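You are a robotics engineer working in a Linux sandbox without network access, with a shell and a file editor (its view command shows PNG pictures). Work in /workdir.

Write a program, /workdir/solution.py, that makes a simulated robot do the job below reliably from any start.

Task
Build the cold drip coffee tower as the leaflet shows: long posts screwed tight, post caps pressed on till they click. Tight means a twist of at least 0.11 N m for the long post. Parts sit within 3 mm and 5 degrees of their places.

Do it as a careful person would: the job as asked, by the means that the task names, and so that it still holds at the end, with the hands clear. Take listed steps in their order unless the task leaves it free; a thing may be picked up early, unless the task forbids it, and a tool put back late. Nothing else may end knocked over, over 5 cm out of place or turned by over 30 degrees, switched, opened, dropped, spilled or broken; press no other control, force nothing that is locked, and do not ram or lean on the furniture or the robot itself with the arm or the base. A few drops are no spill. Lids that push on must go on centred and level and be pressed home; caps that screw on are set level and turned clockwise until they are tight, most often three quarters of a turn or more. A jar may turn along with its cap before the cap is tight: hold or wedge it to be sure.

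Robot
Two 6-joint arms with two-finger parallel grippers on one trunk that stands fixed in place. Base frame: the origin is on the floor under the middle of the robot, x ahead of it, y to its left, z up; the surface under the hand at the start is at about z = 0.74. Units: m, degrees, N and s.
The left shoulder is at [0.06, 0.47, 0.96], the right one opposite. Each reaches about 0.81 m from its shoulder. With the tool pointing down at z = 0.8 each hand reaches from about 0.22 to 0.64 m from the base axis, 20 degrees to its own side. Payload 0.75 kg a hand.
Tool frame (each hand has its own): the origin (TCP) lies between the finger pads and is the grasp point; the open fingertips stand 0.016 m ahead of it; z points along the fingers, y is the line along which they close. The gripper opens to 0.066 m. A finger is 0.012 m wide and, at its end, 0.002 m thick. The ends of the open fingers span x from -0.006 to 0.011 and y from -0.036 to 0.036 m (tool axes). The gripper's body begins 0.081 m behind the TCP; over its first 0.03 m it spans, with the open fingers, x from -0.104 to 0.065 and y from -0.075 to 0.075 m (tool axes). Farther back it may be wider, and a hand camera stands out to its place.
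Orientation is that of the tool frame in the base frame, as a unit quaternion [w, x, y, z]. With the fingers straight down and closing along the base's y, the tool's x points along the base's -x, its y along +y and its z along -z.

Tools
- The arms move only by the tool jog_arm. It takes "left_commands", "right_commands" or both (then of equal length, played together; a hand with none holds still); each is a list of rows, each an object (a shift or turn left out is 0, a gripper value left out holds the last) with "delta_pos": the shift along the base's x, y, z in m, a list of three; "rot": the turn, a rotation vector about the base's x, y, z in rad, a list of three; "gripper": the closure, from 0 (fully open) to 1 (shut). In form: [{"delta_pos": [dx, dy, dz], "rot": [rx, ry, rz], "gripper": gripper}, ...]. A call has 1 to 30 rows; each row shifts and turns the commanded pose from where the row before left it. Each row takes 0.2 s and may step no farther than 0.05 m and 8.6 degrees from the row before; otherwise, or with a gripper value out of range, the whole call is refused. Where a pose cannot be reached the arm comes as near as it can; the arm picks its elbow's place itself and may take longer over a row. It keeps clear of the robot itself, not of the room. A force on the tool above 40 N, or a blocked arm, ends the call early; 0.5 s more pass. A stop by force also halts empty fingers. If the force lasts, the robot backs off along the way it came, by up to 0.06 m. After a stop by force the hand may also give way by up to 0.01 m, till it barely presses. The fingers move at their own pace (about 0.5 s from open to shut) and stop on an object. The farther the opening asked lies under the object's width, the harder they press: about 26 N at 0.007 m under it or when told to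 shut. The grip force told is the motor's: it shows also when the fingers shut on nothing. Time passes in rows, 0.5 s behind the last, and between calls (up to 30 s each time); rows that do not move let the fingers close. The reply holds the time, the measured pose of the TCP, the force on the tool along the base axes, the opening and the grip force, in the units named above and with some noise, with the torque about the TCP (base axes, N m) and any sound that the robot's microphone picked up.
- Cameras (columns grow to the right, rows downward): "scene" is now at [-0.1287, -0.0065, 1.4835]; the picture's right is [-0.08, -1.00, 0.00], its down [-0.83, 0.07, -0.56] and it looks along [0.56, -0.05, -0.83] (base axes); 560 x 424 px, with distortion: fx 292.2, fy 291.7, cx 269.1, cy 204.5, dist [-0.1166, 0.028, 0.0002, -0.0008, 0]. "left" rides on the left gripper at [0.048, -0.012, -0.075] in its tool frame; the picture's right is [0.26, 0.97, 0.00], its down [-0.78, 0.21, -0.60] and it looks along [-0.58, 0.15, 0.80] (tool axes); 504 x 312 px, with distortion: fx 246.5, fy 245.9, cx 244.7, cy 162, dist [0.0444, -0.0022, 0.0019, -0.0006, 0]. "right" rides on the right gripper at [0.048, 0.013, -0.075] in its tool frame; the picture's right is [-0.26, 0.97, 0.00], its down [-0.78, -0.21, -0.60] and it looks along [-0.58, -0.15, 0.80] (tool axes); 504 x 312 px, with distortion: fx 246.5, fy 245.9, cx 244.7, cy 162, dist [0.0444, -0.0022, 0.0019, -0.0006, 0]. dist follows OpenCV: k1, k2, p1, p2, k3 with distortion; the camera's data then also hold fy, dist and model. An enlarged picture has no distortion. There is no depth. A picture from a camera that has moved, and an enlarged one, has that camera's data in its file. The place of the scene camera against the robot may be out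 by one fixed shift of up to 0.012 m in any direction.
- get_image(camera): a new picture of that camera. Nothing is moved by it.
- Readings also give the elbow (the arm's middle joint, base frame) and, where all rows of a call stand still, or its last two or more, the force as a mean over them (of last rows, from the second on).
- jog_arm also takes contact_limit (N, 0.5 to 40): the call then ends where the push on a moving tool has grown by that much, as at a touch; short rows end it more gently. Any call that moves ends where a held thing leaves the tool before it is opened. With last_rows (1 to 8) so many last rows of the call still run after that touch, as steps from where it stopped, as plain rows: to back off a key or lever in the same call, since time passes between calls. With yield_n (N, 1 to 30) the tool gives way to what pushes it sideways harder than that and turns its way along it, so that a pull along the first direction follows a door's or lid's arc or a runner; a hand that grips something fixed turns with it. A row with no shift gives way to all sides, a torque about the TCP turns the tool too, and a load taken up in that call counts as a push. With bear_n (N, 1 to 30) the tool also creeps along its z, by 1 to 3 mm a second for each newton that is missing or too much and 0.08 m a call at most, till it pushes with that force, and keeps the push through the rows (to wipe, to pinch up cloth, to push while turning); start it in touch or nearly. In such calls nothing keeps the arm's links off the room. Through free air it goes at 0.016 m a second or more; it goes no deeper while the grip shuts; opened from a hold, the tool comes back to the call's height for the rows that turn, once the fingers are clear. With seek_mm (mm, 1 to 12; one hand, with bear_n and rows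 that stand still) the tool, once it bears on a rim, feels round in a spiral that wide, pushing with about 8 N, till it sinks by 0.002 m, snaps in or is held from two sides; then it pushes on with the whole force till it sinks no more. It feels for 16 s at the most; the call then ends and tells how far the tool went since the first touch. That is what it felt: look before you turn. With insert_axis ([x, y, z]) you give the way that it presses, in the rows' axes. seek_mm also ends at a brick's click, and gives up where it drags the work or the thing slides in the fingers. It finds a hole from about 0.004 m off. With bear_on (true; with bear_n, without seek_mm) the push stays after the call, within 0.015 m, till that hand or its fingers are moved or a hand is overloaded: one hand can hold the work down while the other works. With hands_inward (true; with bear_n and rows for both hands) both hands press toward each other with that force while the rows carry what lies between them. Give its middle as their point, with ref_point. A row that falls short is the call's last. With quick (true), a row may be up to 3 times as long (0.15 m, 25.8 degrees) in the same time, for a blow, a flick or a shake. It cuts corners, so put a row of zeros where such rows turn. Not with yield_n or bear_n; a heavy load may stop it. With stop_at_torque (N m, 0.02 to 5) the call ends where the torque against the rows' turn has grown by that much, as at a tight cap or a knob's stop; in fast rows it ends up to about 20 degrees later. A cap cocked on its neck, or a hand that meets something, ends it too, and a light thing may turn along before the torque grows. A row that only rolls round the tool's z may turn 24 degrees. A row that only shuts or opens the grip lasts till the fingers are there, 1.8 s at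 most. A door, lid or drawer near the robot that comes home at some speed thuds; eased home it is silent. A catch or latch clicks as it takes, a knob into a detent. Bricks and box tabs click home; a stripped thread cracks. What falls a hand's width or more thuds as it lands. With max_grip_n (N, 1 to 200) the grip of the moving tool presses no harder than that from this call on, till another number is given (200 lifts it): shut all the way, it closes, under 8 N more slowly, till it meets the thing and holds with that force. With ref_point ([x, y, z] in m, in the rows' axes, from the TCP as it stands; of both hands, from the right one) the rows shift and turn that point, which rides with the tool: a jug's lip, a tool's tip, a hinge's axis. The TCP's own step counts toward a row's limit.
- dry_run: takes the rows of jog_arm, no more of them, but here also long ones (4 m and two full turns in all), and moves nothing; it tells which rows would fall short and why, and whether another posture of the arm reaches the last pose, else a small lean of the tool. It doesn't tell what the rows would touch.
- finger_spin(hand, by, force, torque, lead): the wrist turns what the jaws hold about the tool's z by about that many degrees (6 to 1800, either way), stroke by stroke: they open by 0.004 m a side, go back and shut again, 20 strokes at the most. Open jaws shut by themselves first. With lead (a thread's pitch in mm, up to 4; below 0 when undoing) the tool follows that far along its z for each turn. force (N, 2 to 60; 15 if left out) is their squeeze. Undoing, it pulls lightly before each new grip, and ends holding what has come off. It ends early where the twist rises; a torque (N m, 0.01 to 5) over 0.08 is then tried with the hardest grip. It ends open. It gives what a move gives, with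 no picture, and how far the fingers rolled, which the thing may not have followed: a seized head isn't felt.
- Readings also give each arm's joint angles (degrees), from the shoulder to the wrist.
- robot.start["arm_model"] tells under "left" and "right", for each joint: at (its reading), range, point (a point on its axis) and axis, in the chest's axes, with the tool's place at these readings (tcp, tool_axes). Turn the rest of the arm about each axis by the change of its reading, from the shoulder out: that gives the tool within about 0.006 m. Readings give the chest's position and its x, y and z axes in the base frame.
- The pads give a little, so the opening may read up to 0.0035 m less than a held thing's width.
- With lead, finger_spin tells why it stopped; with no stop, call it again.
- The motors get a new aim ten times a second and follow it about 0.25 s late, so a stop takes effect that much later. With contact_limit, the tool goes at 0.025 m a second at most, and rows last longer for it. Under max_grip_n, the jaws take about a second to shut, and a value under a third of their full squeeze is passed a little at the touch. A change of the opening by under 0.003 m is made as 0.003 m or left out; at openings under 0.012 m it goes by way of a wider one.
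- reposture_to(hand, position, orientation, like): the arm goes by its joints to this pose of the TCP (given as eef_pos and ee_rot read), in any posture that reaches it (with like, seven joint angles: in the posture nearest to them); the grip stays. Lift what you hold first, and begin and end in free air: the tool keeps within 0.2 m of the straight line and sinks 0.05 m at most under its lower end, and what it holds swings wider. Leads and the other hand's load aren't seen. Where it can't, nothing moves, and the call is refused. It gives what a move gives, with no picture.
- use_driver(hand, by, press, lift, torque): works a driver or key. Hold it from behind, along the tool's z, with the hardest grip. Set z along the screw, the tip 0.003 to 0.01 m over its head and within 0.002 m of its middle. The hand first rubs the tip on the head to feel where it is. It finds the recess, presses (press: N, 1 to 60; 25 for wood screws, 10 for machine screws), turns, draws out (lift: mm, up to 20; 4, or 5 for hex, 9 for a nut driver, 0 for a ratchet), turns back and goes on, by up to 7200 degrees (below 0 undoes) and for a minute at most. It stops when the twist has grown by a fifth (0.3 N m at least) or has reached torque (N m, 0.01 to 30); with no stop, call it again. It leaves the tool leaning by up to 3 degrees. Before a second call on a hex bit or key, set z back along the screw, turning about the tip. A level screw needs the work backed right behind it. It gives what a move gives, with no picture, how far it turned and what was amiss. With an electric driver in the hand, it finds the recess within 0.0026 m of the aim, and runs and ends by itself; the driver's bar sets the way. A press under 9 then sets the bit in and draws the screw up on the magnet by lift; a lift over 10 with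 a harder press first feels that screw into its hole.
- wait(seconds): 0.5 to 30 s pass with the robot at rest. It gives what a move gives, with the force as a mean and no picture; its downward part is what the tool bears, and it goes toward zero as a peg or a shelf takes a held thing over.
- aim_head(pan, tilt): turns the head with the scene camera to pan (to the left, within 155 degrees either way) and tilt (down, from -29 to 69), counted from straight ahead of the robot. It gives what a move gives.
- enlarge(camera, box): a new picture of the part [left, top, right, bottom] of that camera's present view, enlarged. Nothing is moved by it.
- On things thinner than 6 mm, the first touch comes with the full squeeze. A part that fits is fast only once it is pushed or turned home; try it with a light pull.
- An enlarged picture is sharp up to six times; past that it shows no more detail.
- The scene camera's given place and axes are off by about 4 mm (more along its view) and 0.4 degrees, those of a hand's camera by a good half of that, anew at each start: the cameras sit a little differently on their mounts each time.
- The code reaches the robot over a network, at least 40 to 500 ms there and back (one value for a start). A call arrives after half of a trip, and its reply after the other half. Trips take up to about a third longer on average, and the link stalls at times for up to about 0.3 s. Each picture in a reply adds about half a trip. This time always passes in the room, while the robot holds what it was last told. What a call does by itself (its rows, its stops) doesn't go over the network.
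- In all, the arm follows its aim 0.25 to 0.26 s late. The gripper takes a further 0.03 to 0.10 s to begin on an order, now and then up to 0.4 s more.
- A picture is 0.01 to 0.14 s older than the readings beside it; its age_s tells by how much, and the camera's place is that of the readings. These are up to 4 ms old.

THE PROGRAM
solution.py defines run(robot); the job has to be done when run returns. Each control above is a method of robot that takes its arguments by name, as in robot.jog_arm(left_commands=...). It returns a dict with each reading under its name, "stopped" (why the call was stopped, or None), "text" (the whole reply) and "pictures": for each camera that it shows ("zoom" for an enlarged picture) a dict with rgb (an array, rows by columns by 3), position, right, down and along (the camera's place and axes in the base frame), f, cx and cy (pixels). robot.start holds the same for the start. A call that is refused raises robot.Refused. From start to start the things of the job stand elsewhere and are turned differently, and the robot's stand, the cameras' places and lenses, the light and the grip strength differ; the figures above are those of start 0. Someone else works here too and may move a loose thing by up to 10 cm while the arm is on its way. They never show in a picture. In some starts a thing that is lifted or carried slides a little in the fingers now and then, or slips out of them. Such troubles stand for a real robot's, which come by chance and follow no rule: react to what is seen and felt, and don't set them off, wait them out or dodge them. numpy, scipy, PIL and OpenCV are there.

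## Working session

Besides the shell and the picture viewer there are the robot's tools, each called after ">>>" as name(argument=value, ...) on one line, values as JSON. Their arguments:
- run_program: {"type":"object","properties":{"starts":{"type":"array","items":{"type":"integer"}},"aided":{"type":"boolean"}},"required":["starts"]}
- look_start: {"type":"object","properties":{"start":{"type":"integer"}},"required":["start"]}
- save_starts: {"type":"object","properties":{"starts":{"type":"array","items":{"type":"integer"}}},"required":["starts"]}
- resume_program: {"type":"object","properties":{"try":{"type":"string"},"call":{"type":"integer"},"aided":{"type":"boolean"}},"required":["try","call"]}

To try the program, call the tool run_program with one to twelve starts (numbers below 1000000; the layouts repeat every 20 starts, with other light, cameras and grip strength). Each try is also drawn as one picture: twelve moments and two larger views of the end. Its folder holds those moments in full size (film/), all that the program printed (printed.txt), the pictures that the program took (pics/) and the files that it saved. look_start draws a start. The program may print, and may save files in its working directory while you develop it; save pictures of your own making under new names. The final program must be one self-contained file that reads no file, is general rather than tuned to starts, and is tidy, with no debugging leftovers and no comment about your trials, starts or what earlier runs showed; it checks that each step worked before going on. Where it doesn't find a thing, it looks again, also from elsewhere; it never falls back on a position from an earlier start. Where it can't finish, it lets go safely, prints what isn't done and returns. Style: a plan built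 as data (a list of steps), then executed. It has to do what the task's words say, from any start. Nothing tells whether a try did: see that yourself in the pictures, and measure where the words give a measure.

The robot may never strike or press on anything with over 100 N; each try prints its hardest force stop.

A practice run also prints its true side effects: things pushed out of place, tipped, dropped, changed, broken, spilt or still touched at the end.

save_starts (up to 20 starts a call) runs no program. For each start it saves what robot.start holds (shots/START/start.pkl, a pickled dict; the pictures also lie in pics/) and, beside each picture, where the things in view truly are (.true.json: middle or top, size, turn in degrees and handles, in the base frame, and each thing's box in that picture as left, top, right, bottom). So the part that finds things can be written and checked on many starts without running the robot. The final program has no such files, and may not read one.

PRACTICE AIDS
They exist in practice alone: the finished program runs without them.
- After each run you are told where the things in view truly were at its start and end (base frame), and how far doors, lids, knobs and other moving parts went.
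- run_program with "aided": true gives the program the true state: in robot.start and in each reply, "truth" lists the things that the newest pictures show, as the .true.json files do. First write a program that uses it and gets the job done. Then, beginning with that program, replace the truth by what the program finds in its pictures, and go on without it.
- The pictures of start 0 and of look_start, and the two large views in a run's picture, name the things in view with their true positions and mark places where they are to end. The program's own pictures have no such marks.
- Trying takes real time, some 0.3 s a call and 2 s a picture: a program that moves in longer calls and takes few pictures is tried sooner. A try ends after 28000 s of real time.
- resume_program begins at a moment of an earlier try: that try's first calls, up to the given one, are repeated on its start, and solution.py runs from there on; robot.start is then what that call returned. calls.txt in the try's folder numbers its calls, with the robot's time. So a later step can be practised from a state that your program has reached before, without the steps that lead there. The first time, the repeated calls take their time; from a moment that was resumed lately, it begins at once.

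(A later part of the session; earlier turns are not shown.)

>>> run_program(starts=[0,2,3,5,7,8], aided=true)

```text
start 0: the program ran to its end; ended at 1739 s after 805 calls; force stops 6, the hardest at 51 N; side effects: none; picture: runs/014_start0/film.png
truly, at the start (base frame, m): drip tower base middle [0.418, -0.008, 0.765], turned -91.0 degrees; small carafe middle [0.274, 0.172, 0.781], turned -13.0 degrees; short post middle [0.465, -0.179, 0.794], turned -91.0 degrees; tower shelf middle [0.406, 0.37, 0.753], turned 125.0 degrees; short post middle [0.464, -0.239, 0.794], turned -91.0 degrees; tower shelf middle [0.332, -0.369, 0.754], turned -39.0 degrees; filter cup middle [0.372, 0.233, 0.776], turned -91.0 degrees; stem filter middle [0.255, 0.281, 0.779], turned 75.0 degrees; water cup middle [0.39, -0.161, 0.784], turned -20.0 degrees; wooden lid middle [0.329, -0.251, 0.762], turned -91.0 degrees; long post middle [0.471, 0.161, 0.806], turned -91.0 degrees; post cap middle [0.506, -0.016, 0.757], turned 38.0 degrees; long post middle [0.472, 0.221, 0.806], turned -91.0 degrees; post cap middle [0.289, 0.1, 0.757], turned -165.0 degrees; grey drying mat middle [0.373, -0.007, 0.749], turned -91.0 degrees; coffee tower leaflet middle [0.634, 0.022, 0.873], turned -90.0 degrees
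truly, at the end (base frame, m): drip tower base middle [0.352, -0.002, 0.765], turned -125.0 degrees; small carafe middle [0.246, 0.004, 0.781], turned 135.0 degrees; short post middle [0.312, -0.06, 0.918], turned -133.0 degrees; tower shelf middle [0.352, -0.003, 0.948], turned -125.0 degrees; short post middle [0.391, 0.055, 0.918], turned -130.0 degrees; tower shelf middle [0.352, -0.002, 0.866], turned 55.0 degrees; filter cup middle [0.351, -0.003, 0.88], turned -131.0 degrees; water cup middle [0.39, -0.161, 0.784], turned -20.0 degrees; wooden lid middle [0.329, -0.251, 0.762], turned -91.0 degrees; long post middle [0.391, 0.055, 0.829], turned -127.0 degrees; post cap middle [0.391, 0.055, 0.965], turned 126.0 degrees; long post middle [0.312, -0.06, 0.829], turned -122.0 degrees; post cap middle [0.289, 0.101, 0.757], turned -165.0 degrees
solution.py:2185: RuntimeWarning: invalid value encountered in arccos
  log('LEG',leg.part.kind,leg.side,'RELAY' if leg.relay else '','cost %.1f'%leg.cost,'grasp lean %.0f'%(np.arccos(-leg.grasp[2,2])/DEG),'from',np.round(w.where(leg.part)[:3,3]/MM),np.round(joints_for(leg.side,t)/DEG),'to',np.round(leg.end[:3,3]/MM),np.round(joints_for(leg.side,e)/DEG))
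press home: first cap: the cap has not clicked home
put on: first short post: the short post is not where it was
put on: second long post: there is no way to carry the long post
put on: first long post: the long post is not where it was
put on: first long post: the long post is not where it was
put on: first long post: the left arm was stopped: stopped in row 17 (left hand): the force on the tool passed its limit at 40 N (the readings are from after the stop); the commanded pose is now the measured one
put on: first long post: the right arm was stopped: stopped in row 17 (right hand): the force on the tool passed its limit at 41 N (the readings are from after the stop); the commanded pose is now the measured one
put on: first long post: the base is not in sight
put on: first long post: the base is not in sight
Not done: put on: first long post; screw tight: first long post; put on: second long post; screw tight: second long post; put on: carafe; put on: first short post; put on: second short post; put on: upper shelf; press home: first cap; put on: second cap; press home: second cap; put on: water cup; put on: lid; inspect: tower

start 2: the program ran to its end; ended at 821 s after 632 calls; force stops 0; side effects: none; picture: runs/014_start2/film.png
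truly, at the start (base frame, m): drip tower base middle [0.464, 0.016, 0.765], turned -89.0 degrees; small carafe middle [0.3, 0.027, 0.781], turned -81.0 degrees; short post middle [0.518, -0.153, 0.794], turned -89.0 degrees; tower shelf middle [0.361, 0.392, 0.753], turned -137.0 degrees; short post middle [0.52, -0.213, 0.794], turned -89.0 degrees; tower shelf middle [0.493, -0.328, 0.754], turned -68.0 degrees; filter cup middle [0.429, 0.178, 0.776], turned -175.0 degrees; stem filter middle [0.605, 0.348, 0.752], turned 98.0 degrees; water cup middle [0.338, -0.061, 0.784], turned 97.0 degrees; wooden lid middle [0.437, -0.16, 0.762], turned -29.0 degrees; long post middle [0.51, 0.187, 0.806], turned -89.0 degrees; post cap middle [0.371, -0.158, 0.757], turned -48.0 degrees; long post middle [0.508, 0.247, 0.806], turned -89.0 degrees; post cap middle [0.466, 0.251, 0.757], turned 18.0 degrees; grey drying mat middle [0.419, 0.015, 0.749], turned -89.0 degrees; coffee tower leaflet middle [0.7, -0.04, 0.873], turned -87.0 degrees
truly, at the end (base frame, m): drip tower base middle [0.457, 0.018, 0.765], turned -89.0 degrees; small carafe middle [0.457, 0.019, 0.798], turned -52.0 degrees; short post middle [0.459, -0.052, 0.918], turned -73.0 degrees; tower shelf middle [0.457, 0.019, 0.866], turned -89.0 degrees; short post middle [0.456, 0.088, 0.918], turned -133.0 degrees; tower shelf middle [0.493, -0.328, 0.754], turned -68.0 degrees; filter cup middle [0.456, 0.019, 0.88], turned -176.0 degrees; stem filter middle [0.455, 0.02, 0.887], turned -28.0 degrees; water cup middle [0.338, -0.061, 0.784], turned 97.0 degrees; wooden lid middle [0.437, -0.16, 0.762], turned -29.0 degrees; long post middle [0.456, 0.088, 0.829], turned -85.0 degrees; post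 cap middle [0.371, -0.158, 0.757], turned -48.0 degrees; long post middle [0.458, -0.052, 0.829], turned -104.0 degrees; post cap middle [0.372, 0.257, 0.757], turned 53.0 degrees
put on: upper shelf: there is no way to carry the shelf
put on: upper shelf: there is no way to carry the shelf
put on: upper shelf: there is no way to carry the shelf
put on: upper shelf: there is no way to carry the shelf
put on: upper shelf: there is no way to carry the shelf
put on: upper shelf: there is no way to carry the shelf
Not done: put on: upper shelf; put on: first cap; press home: first cap; put on: second cap; press home: second cap; put on: water cup; put on: lid; inspect: tower

start 3: the program ran to its end; ended at 1424 s after 822 calls; force stops 26, the hardest at 52 N; side effects: none; picture: runs/014_start3/film.png
truly, at the start (base frame, m): drip tower base middle [0.477, -0.146, 0.765], turned 89.0 degrees; small carafe middle [0.322, -0.022, 0.781], turned 34.0 degrees; short post middle [0.52, -0.31, 0.794], turned -90.0 degrees; tower shelf middle [0.423, 0.236, 0.753], turned -166.0 degrees; short post middle [0.52, -0.37, 0.794], turned -90.0 degrees; tower shelf middle [0.475, -0.519, 0.753], turned 144.0 degrees; filter cup middle [0.463, 0.071, 0.776], turned -109.0 degrees; stem filter middle [0.291, 0.047, 0.779], turned 90.0 degrees; water cup middle [0.366, -0.137, 0.784], turned 44.0 degrees; wooden lid middle [0.457, -0.383, 0.762], turned -164.0 degrees; long post middle [0.52, 0.03, 0.806], turned -90.0 degrees; post cap middle [0.364, 0.06, 0.757], turned -137.0 degrees; long post middle [0.52, 0.09, 0.806], turned -90.0 degrees; post cap middle [0.308, -0.447, 0.757], turned -37.0 degrees; grey drying mat middle [0.425, -0.14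, 0.749], turned -90.0 degrees; coffee tower leaflet middle [0.69, -0.129, 0.873], turned -89.0 degrees
truly, at the end (base frame, m): drip tower base middle [0.47, -0.15, 0.765], turned 88.0 degrees; small carafe middle [0.469, -0.149, 0.798], turned 17.0 degrees; short post middle [0.468, -0.22, 0.918], turned -45.0 degrees; tower shelf middle [0.47, -0.15, 0.948], turned 88.0 degrees; short post middle [0.473, -0.079, 0.918], turned -80.0 degrees; tower shelf middle [0.471, -0.149, 0.866], turned -92.0 degrees; filter cup middle [0.471, -0.149, 0.88], turned -67.0 degrees; stem filter middle [0.472, -0.149, 0.887], turned 57.0 degrees; water cup middle [0.366, -0.137, 0.784], turned 44.0 degrees; wooden lid middle [0.457, -0.383, 0.762], turned -164.0 degrees; long post middle [0.473, -0.08, 0.829], turned -92.0 degrees; post cap middle [0.473, -0.079, 0.964], turned -145.0 degrees; long post middle [0.468, -0.219, 0.829], turned 11.0 degrees; post cap middle [0.308, -0.447, 0.757], turned -37.0 degrees
solution.py:2185: RuntimeWarning: invalid value encountered in arccos
  log('LEG',leg.part.kind,leg.side,'RELAY' if leg.relay else '','cost %.1f'%leg.cost,'grasp lean %.0f'%(np.arccos(-leg.grasp[2,2])/DEG),'from',np.round(w.where(leg.part)[:3,3]/MM),np.round(joints_for(leg.side,t)/DEG),'to',np.round(leg.end[:3,3]/MM),np.round(joints_for(leg.side,e)/DEG))
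press home: first cap: the cap has not clicked home
press home: first cap: the cap has not clicked home
press home: first cap: the cap has not clicked home
press home: first cap: the cap has not clicked home
press home: first cap: the cap has not clicked home
press home: first cap: the cap has not clicked home
Not done: press home: first cap; put on: second cap; press home: second cap; put on: water cup; put on: lid; inspect: tower

start 5: the program ran to its end; ended at 926 s after 654 calls; force stops 0; side effects: none; picture: runs/014_start5/film.png
truly, at the start (base frame, m): drip tower base middle [0.469, -0.046, 0.765], turned 108.0 degrees; small carafe middle [0.378, 0.134, 0.781], turned -173.0 degrees; short post middle [0.507, -0.198, 0.794], turned -91.0 degrees; tower shelf middle [0.508, 0.324, 0.754], turned 98.0 degrees; short post middle [0.506, -0.258, 0.794], turned -91.0 degrees; tower shelf middle [0.375, -0.383, 0.754], turned -2.0 degrees; filter cup middle [0.349, 0.245, 0.776], turned -105.0 degrees; stem filter middle [0.297, 0.078, 0.779], turned 158.0 degrees; water cup middle [0.297, -0.164, 0.784], turned 105.0 degrees; wooden lid middle [0.347, -0.278, 0.762], turned -39.0 degrees; long post middle [0.514, 0.142, 0.806], turned -91.0 degrees; post cap middle [0.281, -0.084, 0.757], turned -31.0 degrees; long post middle [0.515, 0.202, 0.806], turned -91.0 degrees; post cap middle [0.451, -0.225, 0.757], turned 111.0 degrees; grey drying mat middle [0.416, -0.026, 0.749], turned -91.0 degrees; coffee tower leaflet middle [0.685, -0.044, 0.873], turned -92.0 degrees
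truly, at the end (base frame, m): drip tower base middle [0.452, -0.027, 0.765], turned 111.0 degrees; small carafe middle [0.453, -0.027, 0.798], turned -48.0 degrees; short post middle [0.427, 0.038, 0.918], turned -55.0 degrees; tower shelf middle [0.452, -0.027, 0.948], turned -70.0 degrees; short post middle [0.477, -0.093, 0.918], turned -86.0 degrees; tower shelf middle [0.451, -0.028, 0.866], turned -69.0 degrees; filter cup middle [0.451, -0.029, 0.88], turned -69.0 degrees; stem filter middle [0.452, -0.028, 0.887], turned 133.0 degrees; water cup middle [0.297, -0.164, 0.784], turned 105.0 degrees; wooden lid middle [0.347, -0.278, 0.762], turned -39.0 degrees; long post middle [0.477, -0.093, 0.829], turned -149.0 degrees; post cap middle [0.281, -0.084, 0.757], turned -31.0 degrees; long post middle [0.427, 0.038, 0.829], turned -104.0 degrees; post cap middle [0.451, -0.225, 0.757], turned 111.0 degrees
put on: first cap: there is no way to carry the cap
put on: first cap: there is no way to carry the cap
put on: first cap: there is no way to carry the cap
put on: first cap: there is no way to carry the cap
put on: first cap: there is no way to carry the cap
put on: first cap: there is no way to carry the cap
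Not done: put on: first cap; press home: first cap; put on: second cap; press home: second cap; put on: water cup; put on: lid; inspect: tower

start 7: the program ran to its end; ended at 952 s after 748 calls; force stops 0; side effects: tower tip1 is still touched; picture: runs/014_start7/film.png
truly, at the start (base frame, m): drip tower base middle [0.504, -0.121, 0.765], turned 87.0 degrees; small carafe middle [0.374, -0.133, 0.781], turned -3.0 degrees; short post middle [0.571, -0.267, 0.794], turned -91.0 degrees; tower shelf middle [0.572, 0.284, 0.752], turned -178.0 degrees; short post middle [0.57, -0.327, 0.794], turned -91.0 degrees; tower shelf middle [0.539, -0.469, 0.754], turned 21.0 degrees; filter cup middle [0.514, 0.144, 0.776], turned 115.0 degrees; stem filter middle [0.422, 0.138, 0.779], turned 94.0 degrees; water cup middle [0.353, -0.408, 0.784], turned 92.0 degrees; wooden lid middle [0.462, -0.353, 0.762], turned -3.0 degrees; long post middle [0.578, 0.072, 0.806], turned -91.0 degrees; post cap middle [0.406, 0.057, 0.757], turned 103.0 degrees; long post middle [0.58, 0.132, 0.806], turned -91.0 degrees; post cap middle [0.344, -0.05, 0.757], turned 60.0 degrees; grey drying mat middle [0.48, -0.095, 0.749], turned -91.0 degrees
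truly, at the end (base frame, m): drip tower base middle [0.477, -0.141, 0.765], turned 99.0 degrees; small carafe middle [0.477, -0.141, 0.798], turned 84.0 degrees; short post middle [0.488, -0.211, 0.918], turned -82.0 degrees; tower shelf middle [0.478, -0.142, 0.948], turned 99.0 degrees; short post middle [0.467, -0.072, 0.918], turned -84.0 degrees; tower shelf middle [0.477, -0.141, 0.866], turned 99.0 degrees; filter cup middle [0.477, -0.141, 0.88], turned -148.0 degrees; stem filter middle [0.478, -0.141, 0.887], turned 43.0 degrees; water cup middle [0.353, -0.408, 0.784], turned 92.0 degrees; wooden lid middle [0.462, -0.353, 0.762], turned -3.0 degrees; long post middle [0.488, -0.211, 0.829], turned 173.0 degrees; post cap middle [0.406, 0.057, 0.757], turned 103.0 degrees; long post middle [0.467, -0.072, 0.829], turned -113.0 degrees; post cap middle [0.314, -0.469, 1.104], turned 0.0 degrees
put on: carafe: the carafe is not where it was
put on: first cap: a pose is out of reach of the right arm
put on: first cap: there is no room to put the cap down
put on: first cap: there is no room to put the cap down
put on: first cap: there is no room to put the cap down
put on: first cap: there is no room to put the cap down
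put on: first cap: there is no room to put the cap down
Not done: put on: first cap; press home: first cap; put on: second cap; press home: second cap; put on: water cup; put on: lid; inspect: tower

start 8: the program ran to its end; ended at 1200 s after 753 calls; force stops 4, the hardest at 52 N; side effects: none; picture: runs/014_start8/film.png
truly, at the start (base frame, m): drip tower base middle [0.463, -0.013, 0.765], turned -93.0 degrees; small carafe middle [0.337, 0.216, 0.781], turned 105.0 degrees; short post middle [0.506, -0.185, 0.794], turned -93.0 degrees; tower shelf middle [0.499, 0.365, 0.753], turned 114.0 degrees; short post middle [0.503, -0.245, 0.794], turned -93.0 degrees; tower shelf middle [0.417, -0.362, 0.754], turned 173.0 degrees; filter cup middle [0.428, 0.194, 0.776], turned -106.0 degrees; stem filter middle [0.361, 0.094, 0.779], turned -66.0 degrees; water cup middle [0.306, -0.086, 0.784], turned -52.0 degrees; wooden lid middle [0.356, -0.26, 0.762], turned 155.0 degrees; long post middle [0.521, 0.155, 0.806], turned -93.0 degrees; post cap middle [0.44, -0.171, 0.757], turned 74.0 degrees; long post middle [0.524, 0.215, 0.806], turned -93.0 degrees; post cap middle [0.373, 0.01, 0.757], turned 48.0 degrees; grey drying mat middle [0.418, -0.011, 0.749], turned -93.0 degrees; coffee tower leaflet middle [0.699, 0.008, 0.873], turned -94.0 degrees
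truly, at the end (base frame, m): drip tower base middle [0.458, -0.013, 0.765], turned -94.0 degrees; small carafe middle [0.458, -0.014, 0.798], turned 131.0 degrees; short post middle [0.453, -0.084, 0.918], turned -87.0 degrees; tower shelf middle [0.45, -0.009, 0.959], turned -100.0 degrees; short post middle [0.462, 0.058, 0.919], turned -113.0 degrees; tower shelf middle [0.457, -0.014, 0.866], turned 86.0 degrees; filter cup middle [0.458, -0.014, 0.88], turned -81.0 degrees; stem filter middle [0.458, -0.014, 0.887], turned -72.0 degrees; water cup middle [0.306, -0.086, 0.784], turned -52.0 degrees; wooden lid middle [0.356, -0.26, 0.762], turned 155.0 degrees; long post middle [0.453, -0.083, 0.829], turned -96.0 degrees; post cap middle [0.44, -0.171, 0.757], turned 74.0 degrees; long post middle [0.463, 0.056, 0.829], turned -113.0 degrees; post cap middle [0.461, 0.061, 0.966], turned 7.0 degrees
press home: first cap: the cap has not clicked home
put on: first short post: no short post is in sight
put on: first short post: no short post is in sight
put on: first short post: the short post is not where it was
put on: first short post: the short post is not where it was
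put on: first short post: the short post is not where it was
put on: first short post: the fingers did not close on the short post
Not done: put on: first short post; put on: second short post; put on: upper shelf; press home: first cap; put on: second cap; press home: second cap; put on: water cup; put on: lid; inspect: tower
```

```bash
cd /workdir; for s in 0 2 3 5 7 8; do tail -1 runs/014_start$s/log.txt; done; awk '/STEP put on: first cap/{f=1} f' runs/014_start3/log.txt | cut -c1-300 | head -75
```

```text
[805 1739] end real 3209 cpu 520
[632 821] end real 1415 cpu 102
[822 1424] end real 2626 cpu 97
[654 926] end real 1638 cpu 107
[748 952] end real 1764 cpu 120
[753 1200] end real 2171 cpu 286
[579 1031] STEP put on: first cap cpu 77
[580 1037]   move right 14 q [  0 -20 100   1 102   3] dq [ 0.41  0.15 -1.25 -0.3   0.72  0.39] dp [1.2 0.7 5.7] w --++++ F [8 2 4] 
[588 1037] look scene 1400 mat:0.93/132/0.3 leafle:0.86/43/0.5 base:0.95/104/0.7 shelf:0.95/232/1.0 shelf:0.96/131/0.7 shortp:0.95/41/1.1 shortp:0.86/43/1.1 waterc:0.92/164/0.2 carafe:0.93/66/0.7 filter:0.96/78/1.3 stemfi:1.00/37/0.9 MOVED lid:0.76/143/2.3 cap:0.93/82/1.3 cap:0.88/81/0.9
[588 1037] SURVEY lost [] tower 10 base [ 481 -152  769] | cap [ 317 -450  758] | cap [376  56 760] | water c [ 376 -139  786] | lid [ 464 -385  765] t3
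[588 1037] SEATED? first cap [-373.95  151.7  -210.86] 0.6 cap true [0.308, -0.447, 0.757] tilt 0 yaw -37.0 est-true [ 9.  -3.   1.2] tilt 0.6
[588 1037] SEATED? first cap [ 134.07  113.04 -208.87] 1.0 cap true [0.366, 0.058, 0.757] tilt 0 yaw -135.0 est-true [10.4 -1.9  3.2] tilt 1.0
[588 1037] LEG cap right  cost 3.7 grasp lean 20 from [376.  56. 751.] [59. 53. 63.  2. 44. -3.] to [484. -82. 960.] [42. 31. 63.  0. 66. -0.]
[589 1052]   move right 26 q [59 45 70  3 48  1] dq [ 0.34 -0.    0.95 -0.05 -0.49  0.33] dp [-4.8 -1.4 -5. ] w ++++-- F [1 2 4] 
[591 1054] look right 615 *cap:0.94/81/0.6
[592 1056]   move right 1 q [59 47 69  2 47  1] dq [-0.05  0.09  0.11 -0.28 -0.15 -0.  ] dp [ 0.9 -0.9 -1.4] w -+---- F [ -7 -11   3] 
[593 1058]   move right 4 q [59 52 65  2 46  1] dq [-0.1  -0.36  0.7  -0.13 -0.25  0.36] dp [ 0.2 -2.4  0.1] w ++-+-- F [ -7 -14   4] 
[594 1058] look right 552 *cap:0.95/78/0.4
[595 1061]   move right 5 q [59 53 64  2 45  1] dq [-0.1   0.05  0.1   0.08 -0.21 -0.08] dp [ 0.8 -0.5 -0.8] w ++-+-- F [ -8 -13   4] 
[596 1062]   move right 1 q [59 53 64  3 45  0] dq [-0.09  0.06  0.    0.24 -0.03 -0.58] dp [ 0.3 -0.3 -0.6] w ++--++ F [-10 -14   3] 
[598 1064] look right 532 *cap:0.94/47/0.7
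[599 1067]   move right 5 q [59 52 63  2 48  1] dq [ 0.08  0.49 -0.54 -0.29  0.25  0.43] dp [ 0.2  0.6 -2.4] w +---++ F [ 0  2 -8] 
[600 1069]   move right 3 q [59 50 63  3 50  1] dq [ 0.05 -0.01  0.06  0.24  0.19  0.14] dp [-1.4 -0.2 -0.4] w --+++- F [ 9 15 -6] 
[601 1069] look right 617 *cap:0.96/46/1.2
[602 1069] look scene 1879 
[602 1069] picked [ 0.17  0.86  0.18  0.07 -0.08 -0.58] 0.0189 cap true [0.365, 0.058, 0.794] tilt 1 yaw -135.0 est-true [10.2 -1.7  1.4] tilt 0.1
[603 1074]   move right 13 q [42 32 55  2 75  2] dq [-0.31  1.31 -2.79  0.05  1.26 -0.01] dp [6.1 1.7 3.3] w --+--+ F [19 16  5] 
[604 1074] look right 381 shelf:1.00/62/2.4 *shortp:0.90/30/0.8 *cap:0.92/50/0.7
[605 1074] look scene 1377 *base:0.97/103/1.0 *shortp:0.84/43/0.9 *cap:0.96/18/0.8
[606 1078]   move right 5 q [42 30 61  2 70  2] dq [ 0.23 -0.27  0.86 -0.22 -0.94  0.02] dp [-1.   1.1 -1.8] w +-+--+ F [18 15  3] 
[607 1078] look right 381 shelf:0.99/76/0.9 *cap:0.93/48/0.8
[608 1078] look scene 1378 *base:0.95/103/1.0 *shortp:0.76/21/0.7 *cap:0.81/20/0.6
[609 1082]   move right 2 q [42 31 61  2 71  2] dq [ 0.26 -0.23 -0.05  0.11  0.17 -0.06] dp [-2.3  1.8  2.4] w -+-++- F [-13 -12  -5] 
[610 1084]   move right 4 q [42 31 61  2 71  2] dq [-0.14  0.24 -0.65  0.16  0.56 -0.1 ] dp [ 1.  -0.3  1.2] w -++--- F [1 0 5] 
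[611 1085]   move right 1 q [42 31 62  2 70  2] dq [-0.03  0.01  0.4  -0.34 -0.19 -0.03] dp [ 0.4 -1.6 -2.4] w +-+--+ F [18 16  3] 
[612 1086]   move right 1 q [42 31 62  2 70  2] dq [-0.03 -0.02  0.35  0.33  0.   -0.01] dp [-1.4 -0.3 -1.9] w +--+++ F [ 2  0 -7] 
[613 1088]   move right 1 q [42 31 61  2 71  2] dq [ 0.16 -0.15 -0.56 -0.45  0.29  0.43] dp [0.6 0.7 4.6] w +---++ F [-2 -2 -6] 
[613 1088] aligned [ 0.2  -0.47 -0.23  0.47  0.9  14.16]
[614 1091]   move right 10 q [42 31 63  2 67  2] dq [ 0.02 -0.57 -0.65  0.16 -0.4   0.04] dp [ 2.2  2.9 10.2] w -+++-- F [ 9  6 16] 
[614 1091] stage -5 [ 1.49 -0.68 -0.04  1.37  3.83  5.46]
[615 1097]   move right 25 q [42 31 64  2 67  2] dq [ 0.03 -0.37  0.05 -0.03 -0.33 -0.25] dp [0.5 0.7 3.7] w +++-+- F [2 3 6] 
[615 1097] wiggled [ 0.51 -0.43  0.26  0.36  0.95 -1.22]
[619 1104]   move right 6 q [42 27 62  3 73  2] dq [ 0.1   0.25  0.41  0.06 -0.69  0.05] dp [ 0.2  1.7 -4.2] w ---0+0 F [ 1  1 -6] 
[620 1104] look right 388 shelf:1.00/96/2.8 filter:1.00/18/2.9 *cap:0.94/68/1.2
[621 1104] look scene 1395 *base:0.97/104/0.5 *cap:0.97/59/2.0
[621 1104] SEATED? first cap [-0.52  0.07 -1.67] 0.6 cap true [0.473, -0.08, 0.965] tilt 0 yaw -151.0 est-true [10.9 -3.1  2.4] tilt 0.6
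[621 1104] STEP press home: first cap cpu 82
[622 1108]   move right 3 q [42 28 60  2 75 -1] dq [-0.12 -0.3   0.03  0.17  0.21 -0.21] dp [-0.4 -1.2  2.5] w -+--+- F [-10  -9  -4] 
[623 1108] look right 619 shelf:0.97/39/1.3 *cap:0.98/81/2.2
[624 1108] look scene 1828 *cap:0.97/61/0.9
[626 1113]   move right 7 q [42 28 63  2 71 -1] dq [-0.12 -0.05 -0.11  0.05  0.05 -0.28] dp [ 0.8 -0.6  1.1] w +-++-+ F [15 12  4] 
[627 1115]   move right 3 q [42 29 63  2 70  0] dq [ 0.05  0.32 -0.83  0.13  0.84  0.05] dp [-0.4  0.9  1.2] w ++++-+ F [-2 -2  3] 
[628 1116]   move right 1 q [42 28 65  2 69 -1] dq [ 0.   -0.09  0.33  0.09 -0.4   0.04] dp [-0.2  0.3 -0.8] w +-+--+ F [16 14  4] 
[629 1118]   move right 4 q [42 28 65  2 68  0] dq [ 0.06 -0.24 -0.46 -0.38 -0.28  0.16] dp [2.3 1.2 5.5] w +++--+ F [ 9  8 14] 
[630 1120] press 4 20 [1.56 0.17 1.26] [-5.4, -5.0, 8.5] cap true [0.475, -0.079, 0.965] tilt 6 yaw -150.0 est-true [ 8.9 -4.1  2.3] tilt 0.4
[631 1121] press 8 20 [-0.04 -0.51  0.86] [5.5, 5.0, 17.8] cap true [0.474, -0.08, 0.965] tilt 7 yaw -150.0 est-true [ 9.9 -3.1  2.3] tilt 0.4
[632 1123] press 12 20 [-1.56 -0.75  0.72] [-4.7, -4.4, 18.8] cap true [0.472, -0.08, 0.965] tilt 8 yaw -150.0 est-true [11.9 -3.1  2.3] tilt 0.4
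[633 1124] press 16 20 [-1.94 -0.69  0.58] [3.3, 2.0, 28.9] cap true [0.472, -0.08, 0.965] tilt 9 yaw -150.0 est-true [11.9 -3.1  2.3] tilt 0.4
[634 1126] CALL jog_arm {} right joints allow a turn about the tool's z of: [170.0, -170.0] | stops so far: 1, the hardest at 40 N | stopped in row 2 (right hand): the force on the tool passed its limit at 40 N (the readings are from after the stop); the commanded pose is now the measured one
[634 1126] press 20 20 [-2.   -0.71  0.45] [0.7, 1.2, -0.1] cap true [0.475, -0.078, 0.966] tilt 1 yaw -146.0 est-true [ 8.9 -5.1  1.3] tilt 0.4
[635 1127] press 24 20 [-10.54  -4.1  -17.99] [2.3, 3.6, 26.2] cap true [0.469, -0.078, 0.966] tilt 5 yaw -149.0 est-true [14.9 -5.1  1.3] tilt 0.4
[636 1129] CALL jog_arm {} right joints allow a turn about the tool's z of: [170.0, -170.0] | stops so far: 2, the hardest at 42 N | stopped in row 2 (right hand): the force on the tool passed its limit at 42 N (the readings are from after the stop); the commanded pose is now the measured one
[636 1129] press 28 20 [-13.56  -3.81 -17.4 ] [-7.9, -7.8, -2.3] cap true [0.466, -0.078, 0.966] tilt 6 yaw -149.0 est-true [17.9 -5.1  1.3] tilt 0.4
[637 1130] CALL jog_arm {} right joints allow a turn about the tool's z of: [170.0, -170.0] | stops so far: 3, the hardest at 47 N | stopped in row 2 (right hand): the force on the tool passed its limit at 47 N (the readings are from after the stop); the commanded pose is now the measured one
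[637 1130] press 32 20 [-15.77  -4.02 -18.38] [0.2, 0.0, 2.5] cap true [0.463, -0.079, 0.966] tilt 7 yaw -148.0 est-true [20.9 -4.1  1.3] tilt 0.4
[638 1132] CALL jog_arm {} right joints allow a turn about the tool's z of: [170.0, -170.0] | stops so far: 4, the hardest at 48 N | stopped in row 2 (right hand): the force on the tool passed its limit at 48 N (the readings are from after the stop); the commanded pose is now the measured one
[638 1132] press 36 20 [-16.44  -4.42 -18.67] [2.2, 1.5, 2.8] cap true [0.462, -0.079, 0.966] tilt 7 yaw -148.0 est-true [21.9 -4.1  1.3] tilt 0.4
[640 1136]   move right 6 q [43 27 64  1 73 -1] dq [-0.06  0.03 -0.71  0.35  0.31 -0.12] dp [0.7 1.4 3.8] w 0--0+0 F [ 1  0 -7] 
[642 1138] look right 383 shelf:0.98/113/2.8 filter:0.87/23/2.4 stemfi:0.84/19/0.2 *cap:0.91/81/0.7
[643 1138] look scene 1395 *base:0.97/104/0.5 *cap:1.00/25/1.7
[643 1138] SEATED? first cap [-0.25 -0.46  1.76] 0.4 cap true [0.474, -0.08, 0.965] tilt 0 yaw -149.0 est-true [10.5 -2.8  2.9] tilt 0.4
[643 1138] SETBACK press home: first cap the cap has not clicked home
[647 1147]   move right 15 q [43 23 57  1 83  0] dq [ 0.05  0.63 -0.8  -0.2   0.09  0.23] dp [ 2.3  1.8 -1. ] w 0--0+0 F [ 1  1 -7] 
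[647 1147] STEP press home: first cap cpu 83
[648 1152]   move right 14 q [  0 -21 100   1 102   3] dq [-0.18 -0.47 -1.01 -0.15  0.55 -0.13] dp [-0.5 -1.3  7.1] w --+-++ F [9 0 5] 
[656 1152] look scene 1400 mat:0.92/132/0.3 leafle:1.00/43/1.0 base:0.97/106/1.2 shelf:0.95/223/2.8 shelf:0.91/132/1.0 shortp:0.93/42/1.3 waterc:0.93/164/0.2 carafe:0.92/65/1.4 filter:0.95/79/2.3 stemfi:0.95/39/1.9 lid:0.75/144/0.9 cap:0.91/82/1.3 cap:0.97/63/1.1
[656 1152] SURVEY lost [] tower 11 base [ 481 -152  769] | cap [ 317 -450  758] | water c [ 376 -139  786] | lid [ 463 -384  766] t3
[657 1164]   move right 15 q [42 29 59  2 75  0] dq [ 0.19  0.53 -0.15  0.16  0.23  0.3 ] dp [-1.5  1.9 -4.4] w ++-+-- F [-13 -12  -4] 
[658 1164] look right 622 shelf:0.97/31/1.0 *cap:1.00/81/0.8
[659 1164] look scene 1828 *cap:0.91/58/1.0
[661 1169]   move right 5 q [42 29 62  2 72 -1] dq [ 0.13  0.34 -0.28 -0.09  0.55 -0.18] dp [-1.1  0.2 -2.2] w --+--- F [14 13  3] 
```

View /workdir/runs/014_start3/film.png

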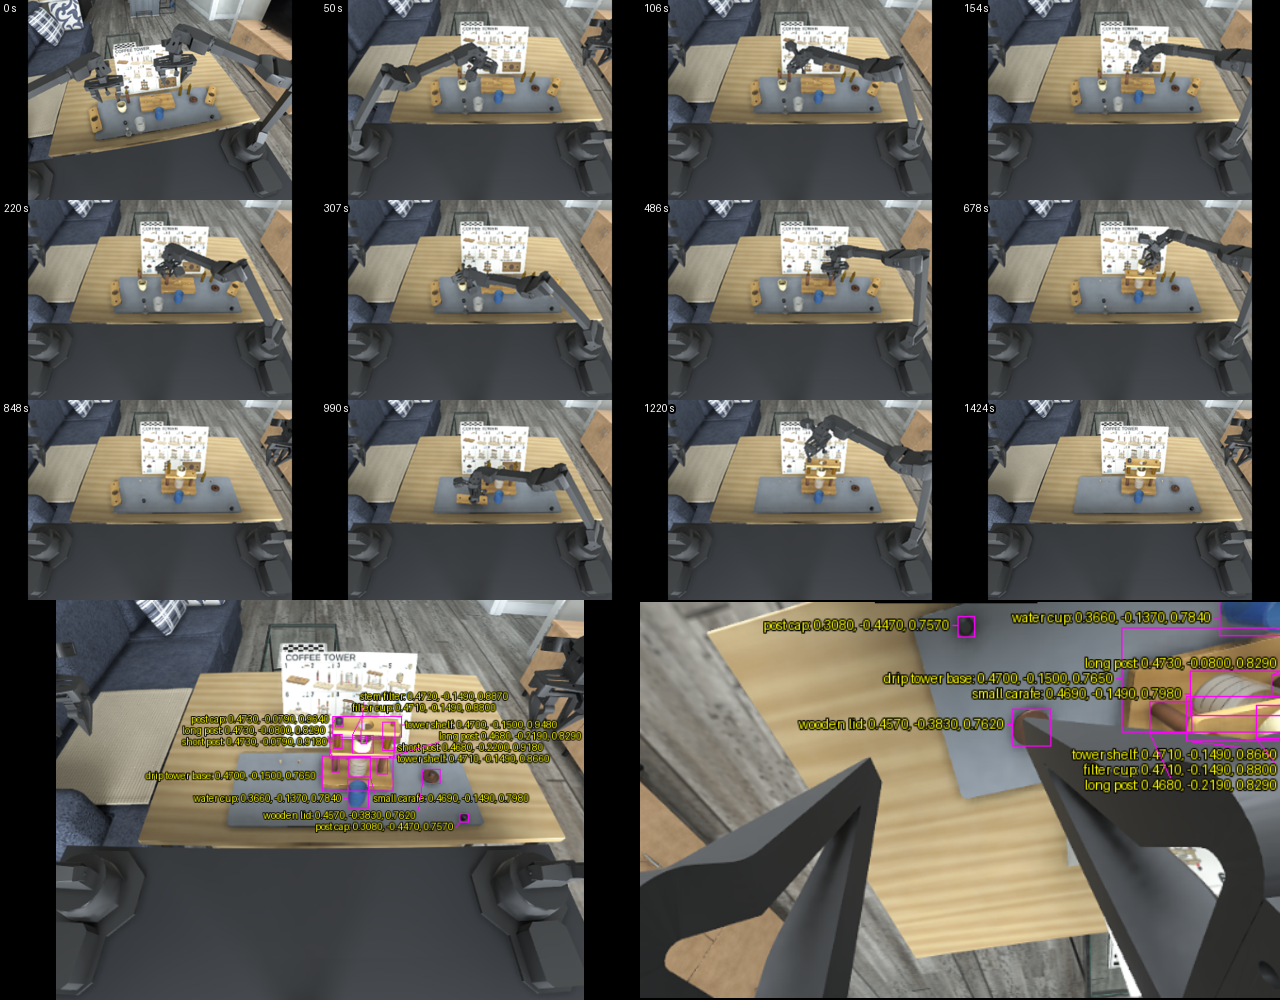

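```bash
cd /workdir; grep -il "click" runs/014_start*/log.txt; grep -ih "sound\|click" runs/014_start*/log.txt | grep -v SETBACK | cut -c1-330 | head; for s in 0 8 3; do echo == $s; grep "\] press\|SEATED? first cap.*0\.96" runs/014_start$s/log.txt | cut -c1-200 | sed 's/est-true.*//' | head -$((s==3?66:14)) | tail -$((s==3?52:14)); done
```

```text
runs/014_start0/log.txt
runs/014_start3/log.txt
runs/014_start8/log.txt
== 0
[611 1085] SEATED? first cap [-0.41  0.05 -0.89] 0.3 cap true [0.414, 0.064, 0.965] tilt 0 yaw 146.0 
[620 1102] press 4 10 [ 1.11 -0.31  0.39] [7.1, -8.8, 14.7] cap true [0.415, 0.064, 0.965] tilt 1 yaw 146.0 
[621 1103] press 8 10 [-0.44  0.88 -0.42] [5.9, -5.6, 19.8] cap true [0.415, 0.064, 0.965] tilt 7 yaw 146.0 
[622 1104] press 12 10 [-1.45  1.52 -0.58] [1.5, -1.2, 23.1] cap true [0.414, 0.065, 0.965] tilt 8 yaw 146.0 
[623 1106] press 16 10 [-2.09  1.75 -0.71] [3.8, -4.9, 29.3] cap true [0.413, 0.065, 0.965] tilt 9 yaw 146.0 
[624 1108] press 20 10 [-2.02  2.36 -0.82] [0.1, 0.7, 0.8] cap true [0.415, 0.064, 0.965] tilt 0 yaw 143.0 
[625 1109] press 24 10 [ -7.21   6.76 -21.05] [0.6, -2.0, 25.0] cap true [0.417, 0.062, 0.966] tilt 2 yaw 147.0 
[626 1110] press 28 10 [-10.98   9.37 -21.79] [5.1, -6.8, 5.5] cap true [0.414, 0.065, 0.966] tilt 5 yaw 147.0 
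[627 1112] press 32 10 [-12.57  11.36 -22.46] [3.1, -3.6, 4.7] cap true [0.412, 0.067, 0.966] tilt 7 yaw 147.0 
[628 1114] press 36 10 [-14.27  12.35 -23.07] [4.9, -5.0, 6.0] cap true [0.411, 0.067, 0.966] tilt 7 yaw 147.0 
[633 1120] SEATED? first cap [-0.4   0.1   2.14] 0.2 cap true [0.412, 0.068, 0.966] tilt 8 yaw 147.0 
== 8
[565 732] SEATED? first cap [-0.13  0.22 -1.02] 0.3 cap true [0.463, 0.056, 0.965] tilt 0 yaw 14.0 
[576 746] press 4 20 [ 1.82 -0.79  1.83] [6.4, -5.9, 12.9] cap true [0.464, 0.055, 0.965] tilt 5 yaw 12.0 
[577 746] press 8 20 [1.45 0.18 1.53] [2.0, -2.3, 16.5] cap true [0.464, 0.056, 0.965] tilt 5 yaw 11.0 
[578 747] press 12 20 [0.95 0.84 1.16] [2.4, -3.2, 21.5] cap true [0.463, 0.056, 0.964] tilt 6 yaw 11.0 
[579 748] press 16 20 [-0.18  1.29  0.77] [4.9, -6.7, 29.8] cap true [0.462, 0.057, 0.964] tilt 7 yaw 11.0 
[580 750] press 20 20 [-0.57  1.31  1.22] [-0.3, -0.9, -0.2] cap true [0.465, 0.055, 0.966] tilt 2 yaw 12.0 
[581 751] press 24 20 [ -5.67   8.23 -19.42] [6.7, -6.3, 27.8] cap true [0.461, 0.058, 0.966] tilt 7 yaw 13.0 
[582 752] press 28 20 [ -7.56  10.19 -18.59] [-3.6, 3.1, 0.7] cap true [0.46, 0.059, 0.966] tilt 8 yaw 14.0 
[583 753] press 32 20 [-10.    12.15 -19.87] [-1.7, 2.2, 1.7] cap true [0.457, 0.061, 0.967] tilt 8 yaw 15.0 
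[584 754] press 36 20 [-11.33  13.44 -20.18] [-1.0, 0.7, 1.3] cap true [0.456, 0.062, 0.967] tilt 8 yaw 15.0 
[589 759] SEATED? first cap [-0.16  0.16  1.97] 0.1 cap true [0.461, 0.061, 0.966] tilt 7 yaw 7.0 
== 3
[638 1132] press 36 20 [-16.44  -4.42 -18.67] [2.2, 1.5, 2.8] cap true [0.462, -0.079, 0.966] tilt 7 yaw -148.0 
[643 1138] SEATED? first cap [-0.25 -0.46  1.76] 0.4 cap true [0.474, -0.08, 0.965] tilt 0 yaw -149.0 
[665 1176] press 4 20 [-0.02 -0.24  1.03] [2.0, 2.2, 8.8] cap true [0.474, -0.079, 0.965] tilt 1 yaw -149.0 
[666 1177] press 8 20 [-1.05 -0.86  0.34] [5.7, 5.0, 17.1] cap true [0.474, -0.08, 0.965] tilt 7 yaw -149.0 
[667 1179] press 12 20 [-2.66 -1.58 -0.07] [3.4, 3.6, 20.9] cap true [0.472, -0.08, 0.965] tilt 8 yaw -149.0 
[668 1180] press 16 20 [-4.86 -1.94 -0.32] [0.9, 1.7, 26.2] cap true [0.47, -0.08, 0.965] tilt 9 yaw -149.0 
[669 1182] press 20 20 [-5.92 -2.7  -5.62] [-1.1, -0.9, -3.2] cap true [0.474, -0.078, 0.966] tilt 5 yaw -145.0 
[670 1183] press 24 20 [-11.88  -4.76 -19.14] [7.7, 7.8, 29.4] cap true [0.469, -0.078, 0.966] tilt 4 yaw -143.0 
[671 1185] press 28 20 [-15.33  -4.63 -19.2 ] [-1.5, -2.1, 1.3] cap true [0.465, -0.078, 0.966] tilt 7 yaw -142.0 
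[672 1187] press 32 20 [-17.17  -4.78 -19.74] [1.7, 1.1, 2.9] cap true [0.463, -0.079, 0.966] tilt 8 yaw -142.0 
[673 1188] press 36 20 [-18.87  -5.64 -20.15] [0.6, 1.2, 2.0] cap true [0.461, -0.08, 0.966] tilt 8 yaw -142.0 
[678 1194] SEATED? first cap [-0.33 -0.54  1.69] 0.3 cap true [0.473, -0.08, 0.965] tilt 0 yaw -142.0 
[699 1231] press 4 20 [-0.68 -0.73  0.52] [7.0, 7.6, 15.0] cap true [0.474, -0.08, 0.965] tilt 7 yaw -141.0 
[700 1232] press 8 20 [-0.94 -1.09  0.51] [7.4, 7.3, 18.8] cap true [0.473, -0.08, 0.965] tilt 8 yaw -141.0 
[701 1234] press 12 20 [-1.85 -1.72  0.36] [7.1, 7.0, 25.3] cap true [0.472, -0.081, 0.965] tilt 8 yaw -141.0 
[702 1235] press 16 20 [-2.08 -1.52  0.29] [11.1, 11.0, 32.3] cap true [0.472, -0.081, 0.965] tilt 8 yaw -141.0 
[703 1237] press 20 20 [ -4.66  -3.71 -10.24] [-1.4, -1.6, -4.9] cap true [0.474, -0.078, 0.966] tilt 1 yaw -141.0 
[704 1238] press 24 20 [ -9.46  -4.37 -17.81] [5.7, 6.3, 28.4] cap true [0.469, -0.079, 0.965] tilt 4 yaw -142.0 
[705 1240] press 28 20 [-12.11  -3.69 -18.01] [1.1, 0.8, 2.1] cap true [0.466, -0.078, 0.966] tilt 6 yaw -143.0 
[706 1242] press 32 20 [-14.66  -4.43 -18.36] [-0.5, -0.2, 2.3] cap true [0.464, -0.079, 0.966] tilt 7 yaw -145.0 
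[707 1243] press 36 20 [-16.09  -4.96 -18.37] [2.3, 2.0, 3.5] cap true [0.463, -0.079, 0.966] tilt 7 yaw -145.0 
[712 1249] SEATED? first cap [-0.54  0.27  1.74] 0.3 cap true [0.473, -0.08, 0.965] tilt 0 yaw -144.0 
[736 1290] press 4 20 [1.49 1.8  1.07] [3.2, 3.6, 10.7] cap true [0.475, -0.079, 0.965] tilt 1 yaw -144.0 
[737 1291] press 8 20 [0.39 1.31 0.36] [6.2, 5.6, 19.1] cap true [0.475, -0.079, 0.965] tilt 6 yaw -144.0 
[738 1293] press 12 20 [-0.52  1.21 -0.01] [0.6, 0.5, 20.3] cap true [0.474, -0.079, 0.965] tilt 7 yaw -144.0 
[739 1294] press 16 20 [-0.86  1.07 -0.42] [3.4, 2.6, 27.7] cap true [0.473, -0.079, 0.964] tilt 3 yaw -144.0 
[740 1296] press 20 20 [-1.42  1.36 -0.02] [0.6, 0.9, -0.3] cap true [0.473, -0.079, 0.964] tilt 1 yaw -144.0 
[741 1297] press 24 20 [-2.02  0.42 -0.37] [2.4, 1.3, 0.5] cap true [0.472, -0.079, 0.964] tilt 0 yaw -144.0 
[742 1299] press 28 20 [-3.9  -0.77 -0.36] [-1.2, -1.8, -0.4] cap true [0.471, -0.081, 0.964] tilt 2 yaw -144.0 
[743 1301] press 32 20 [-4.55 -1.25 -0.28] [0.9, 0.8, 0.3] cap true [0.47, -0.081, 0.964] tilt 2 yaw -144.0 
[744 1302] press 36 20 [-6.22 -2.1  -0.14] [1.0, 1.7, 1.4] cap true [0.469, -0.082, 0.965] tilt 3 yaw -144.0 
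[749 1308] SEATED? first cap [-0.33  0.25  0.44] 0.5 cap true [0.473, -0.079, 0.964] tilt 0 yaw -144.0 
[771 1344] press 4 20 [1.66 2.01 2.13] [1.1, 0.1, 10.6] cap true [0.474, -0.078, 0.964] tilt 1 yaw -144.0 
[772 1345] press 8 20 [1.65 0.92 1.74] [-2.9, -2.5, 13.5] cap true [0.474, -0.079, 0.964] tilt 0 yaw -144.0 
[773 1347] press 12 20 [1.11 0.51 1.59] [1.5, 1.3, 21.5] cap true [0.474, -0.079, 0.964] tilt 0 yaw -144.0 
[774 1348] press 16 20 [0.37 0.18 1.82] [-2.8, -1.9, 25.0] cap true [0.473, -0.08, 0.964] tilt 1 yaw -144.0 
[775 1350] press 20 20 [ 0.9  -0.28  1.88] [1.6, 0.9, 0.7] cap true [0.474, -0.08, 0.964] tilt 1 yaw -144.0 
[776 1351] press 24 20 [-1.7  -0.42  1.69] [2.6, 1.3, 0.7] cap true [0.472, -0.08, 0.964] tilt 1 yaw -144.0 
[777 1353] press 28 20 [-3.23 -1.35  1.33] [0.7, 1.6, 0.2] cap true [0.471, -0.081, 0.964] tilt 2 yaw -144.0 
[778 1355] press 32 20 [-4.95 -2.14  1.61] [1.5, 1.1, 0.6] cap true [0.469, -0.081, 0.964] tilt 3 yaw -144.0 
[779 1356] press 36 20 [-7.18 -2.8   1.58] [1.3, 1.0, 1.1] cap true [0.467, -0.082, 0.965] tilt 4 yaw -144.0 
[784 1362] SEATED? first cap [-0.21  0.53  0.46] 0.5 cap true [0.473, -0.079, 0.964] tilt 0 yaw -144.0 
[805 1396] press 4 20 [0.31 0.09 2.  ] [-10.5, -9.8, 3.0] cap true [0.473, -0.079, 0.964] tilt 0 yaw -144.0 
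[806 1398] press 8 20 [-0.24 -0.17  1.8 ] [-6.8, -6.4, 10.3] cap true [0.473, -0.08, 0.964] tilt 1 yaw -144.0 
[807 1399] press 12 20 [-0.24 -0.03  1.82] [5.7, 5.2, 22.9] cap true [0.473, -0.079, 0.964] tilt 1 yaw -144.0 
[808 1400] press 16 20 [-0.11 -0.13  1.74] [7.1, 8.1, 29.7] cap true [0.473, -0.079, 0.964] tilt 1 yaw -144.0 
[809 1402] press 20 20 [ 1.   -0.46  2.07] [1.4, 1.7, 0.1] cap true [0.474, -0.08, 0.964] tilt 0 yaw -145.0 
[810 1404] press 24 20 [-0.56 -0.47  1.7 ] [-0.7, 0.2, 34.0] cap true [0.472, -0.08, 0.964] tilt 1 yaw -145.0 
[811 1405] press 28 20 [-0.12 -0.03  1.87] [0.3, 0.2, -0.8] cap true [0.473, -0.079, 0.964] tilt 0 yaw -145.0 
[812 1407] press 32 20 [-1.67 -0.65  2.09] [1.7, 1.0, 0.7] cap true [0.471, -0.08, 0.964] tilt 1 yaw -145.0 
[813 1408] press 36 20 [-3.66 -1.52  1.69] [1.5, 0.8, 0.7] cap true [0.47, -0.081, 0.964] tilt 2 yaw -145.0 
[818 1414] SEATED? first cap [-0.09  0.42  1.19] 0.3 cap true [0.473, -0.079, 0.964] tilt 0 yaw -145.0 
```

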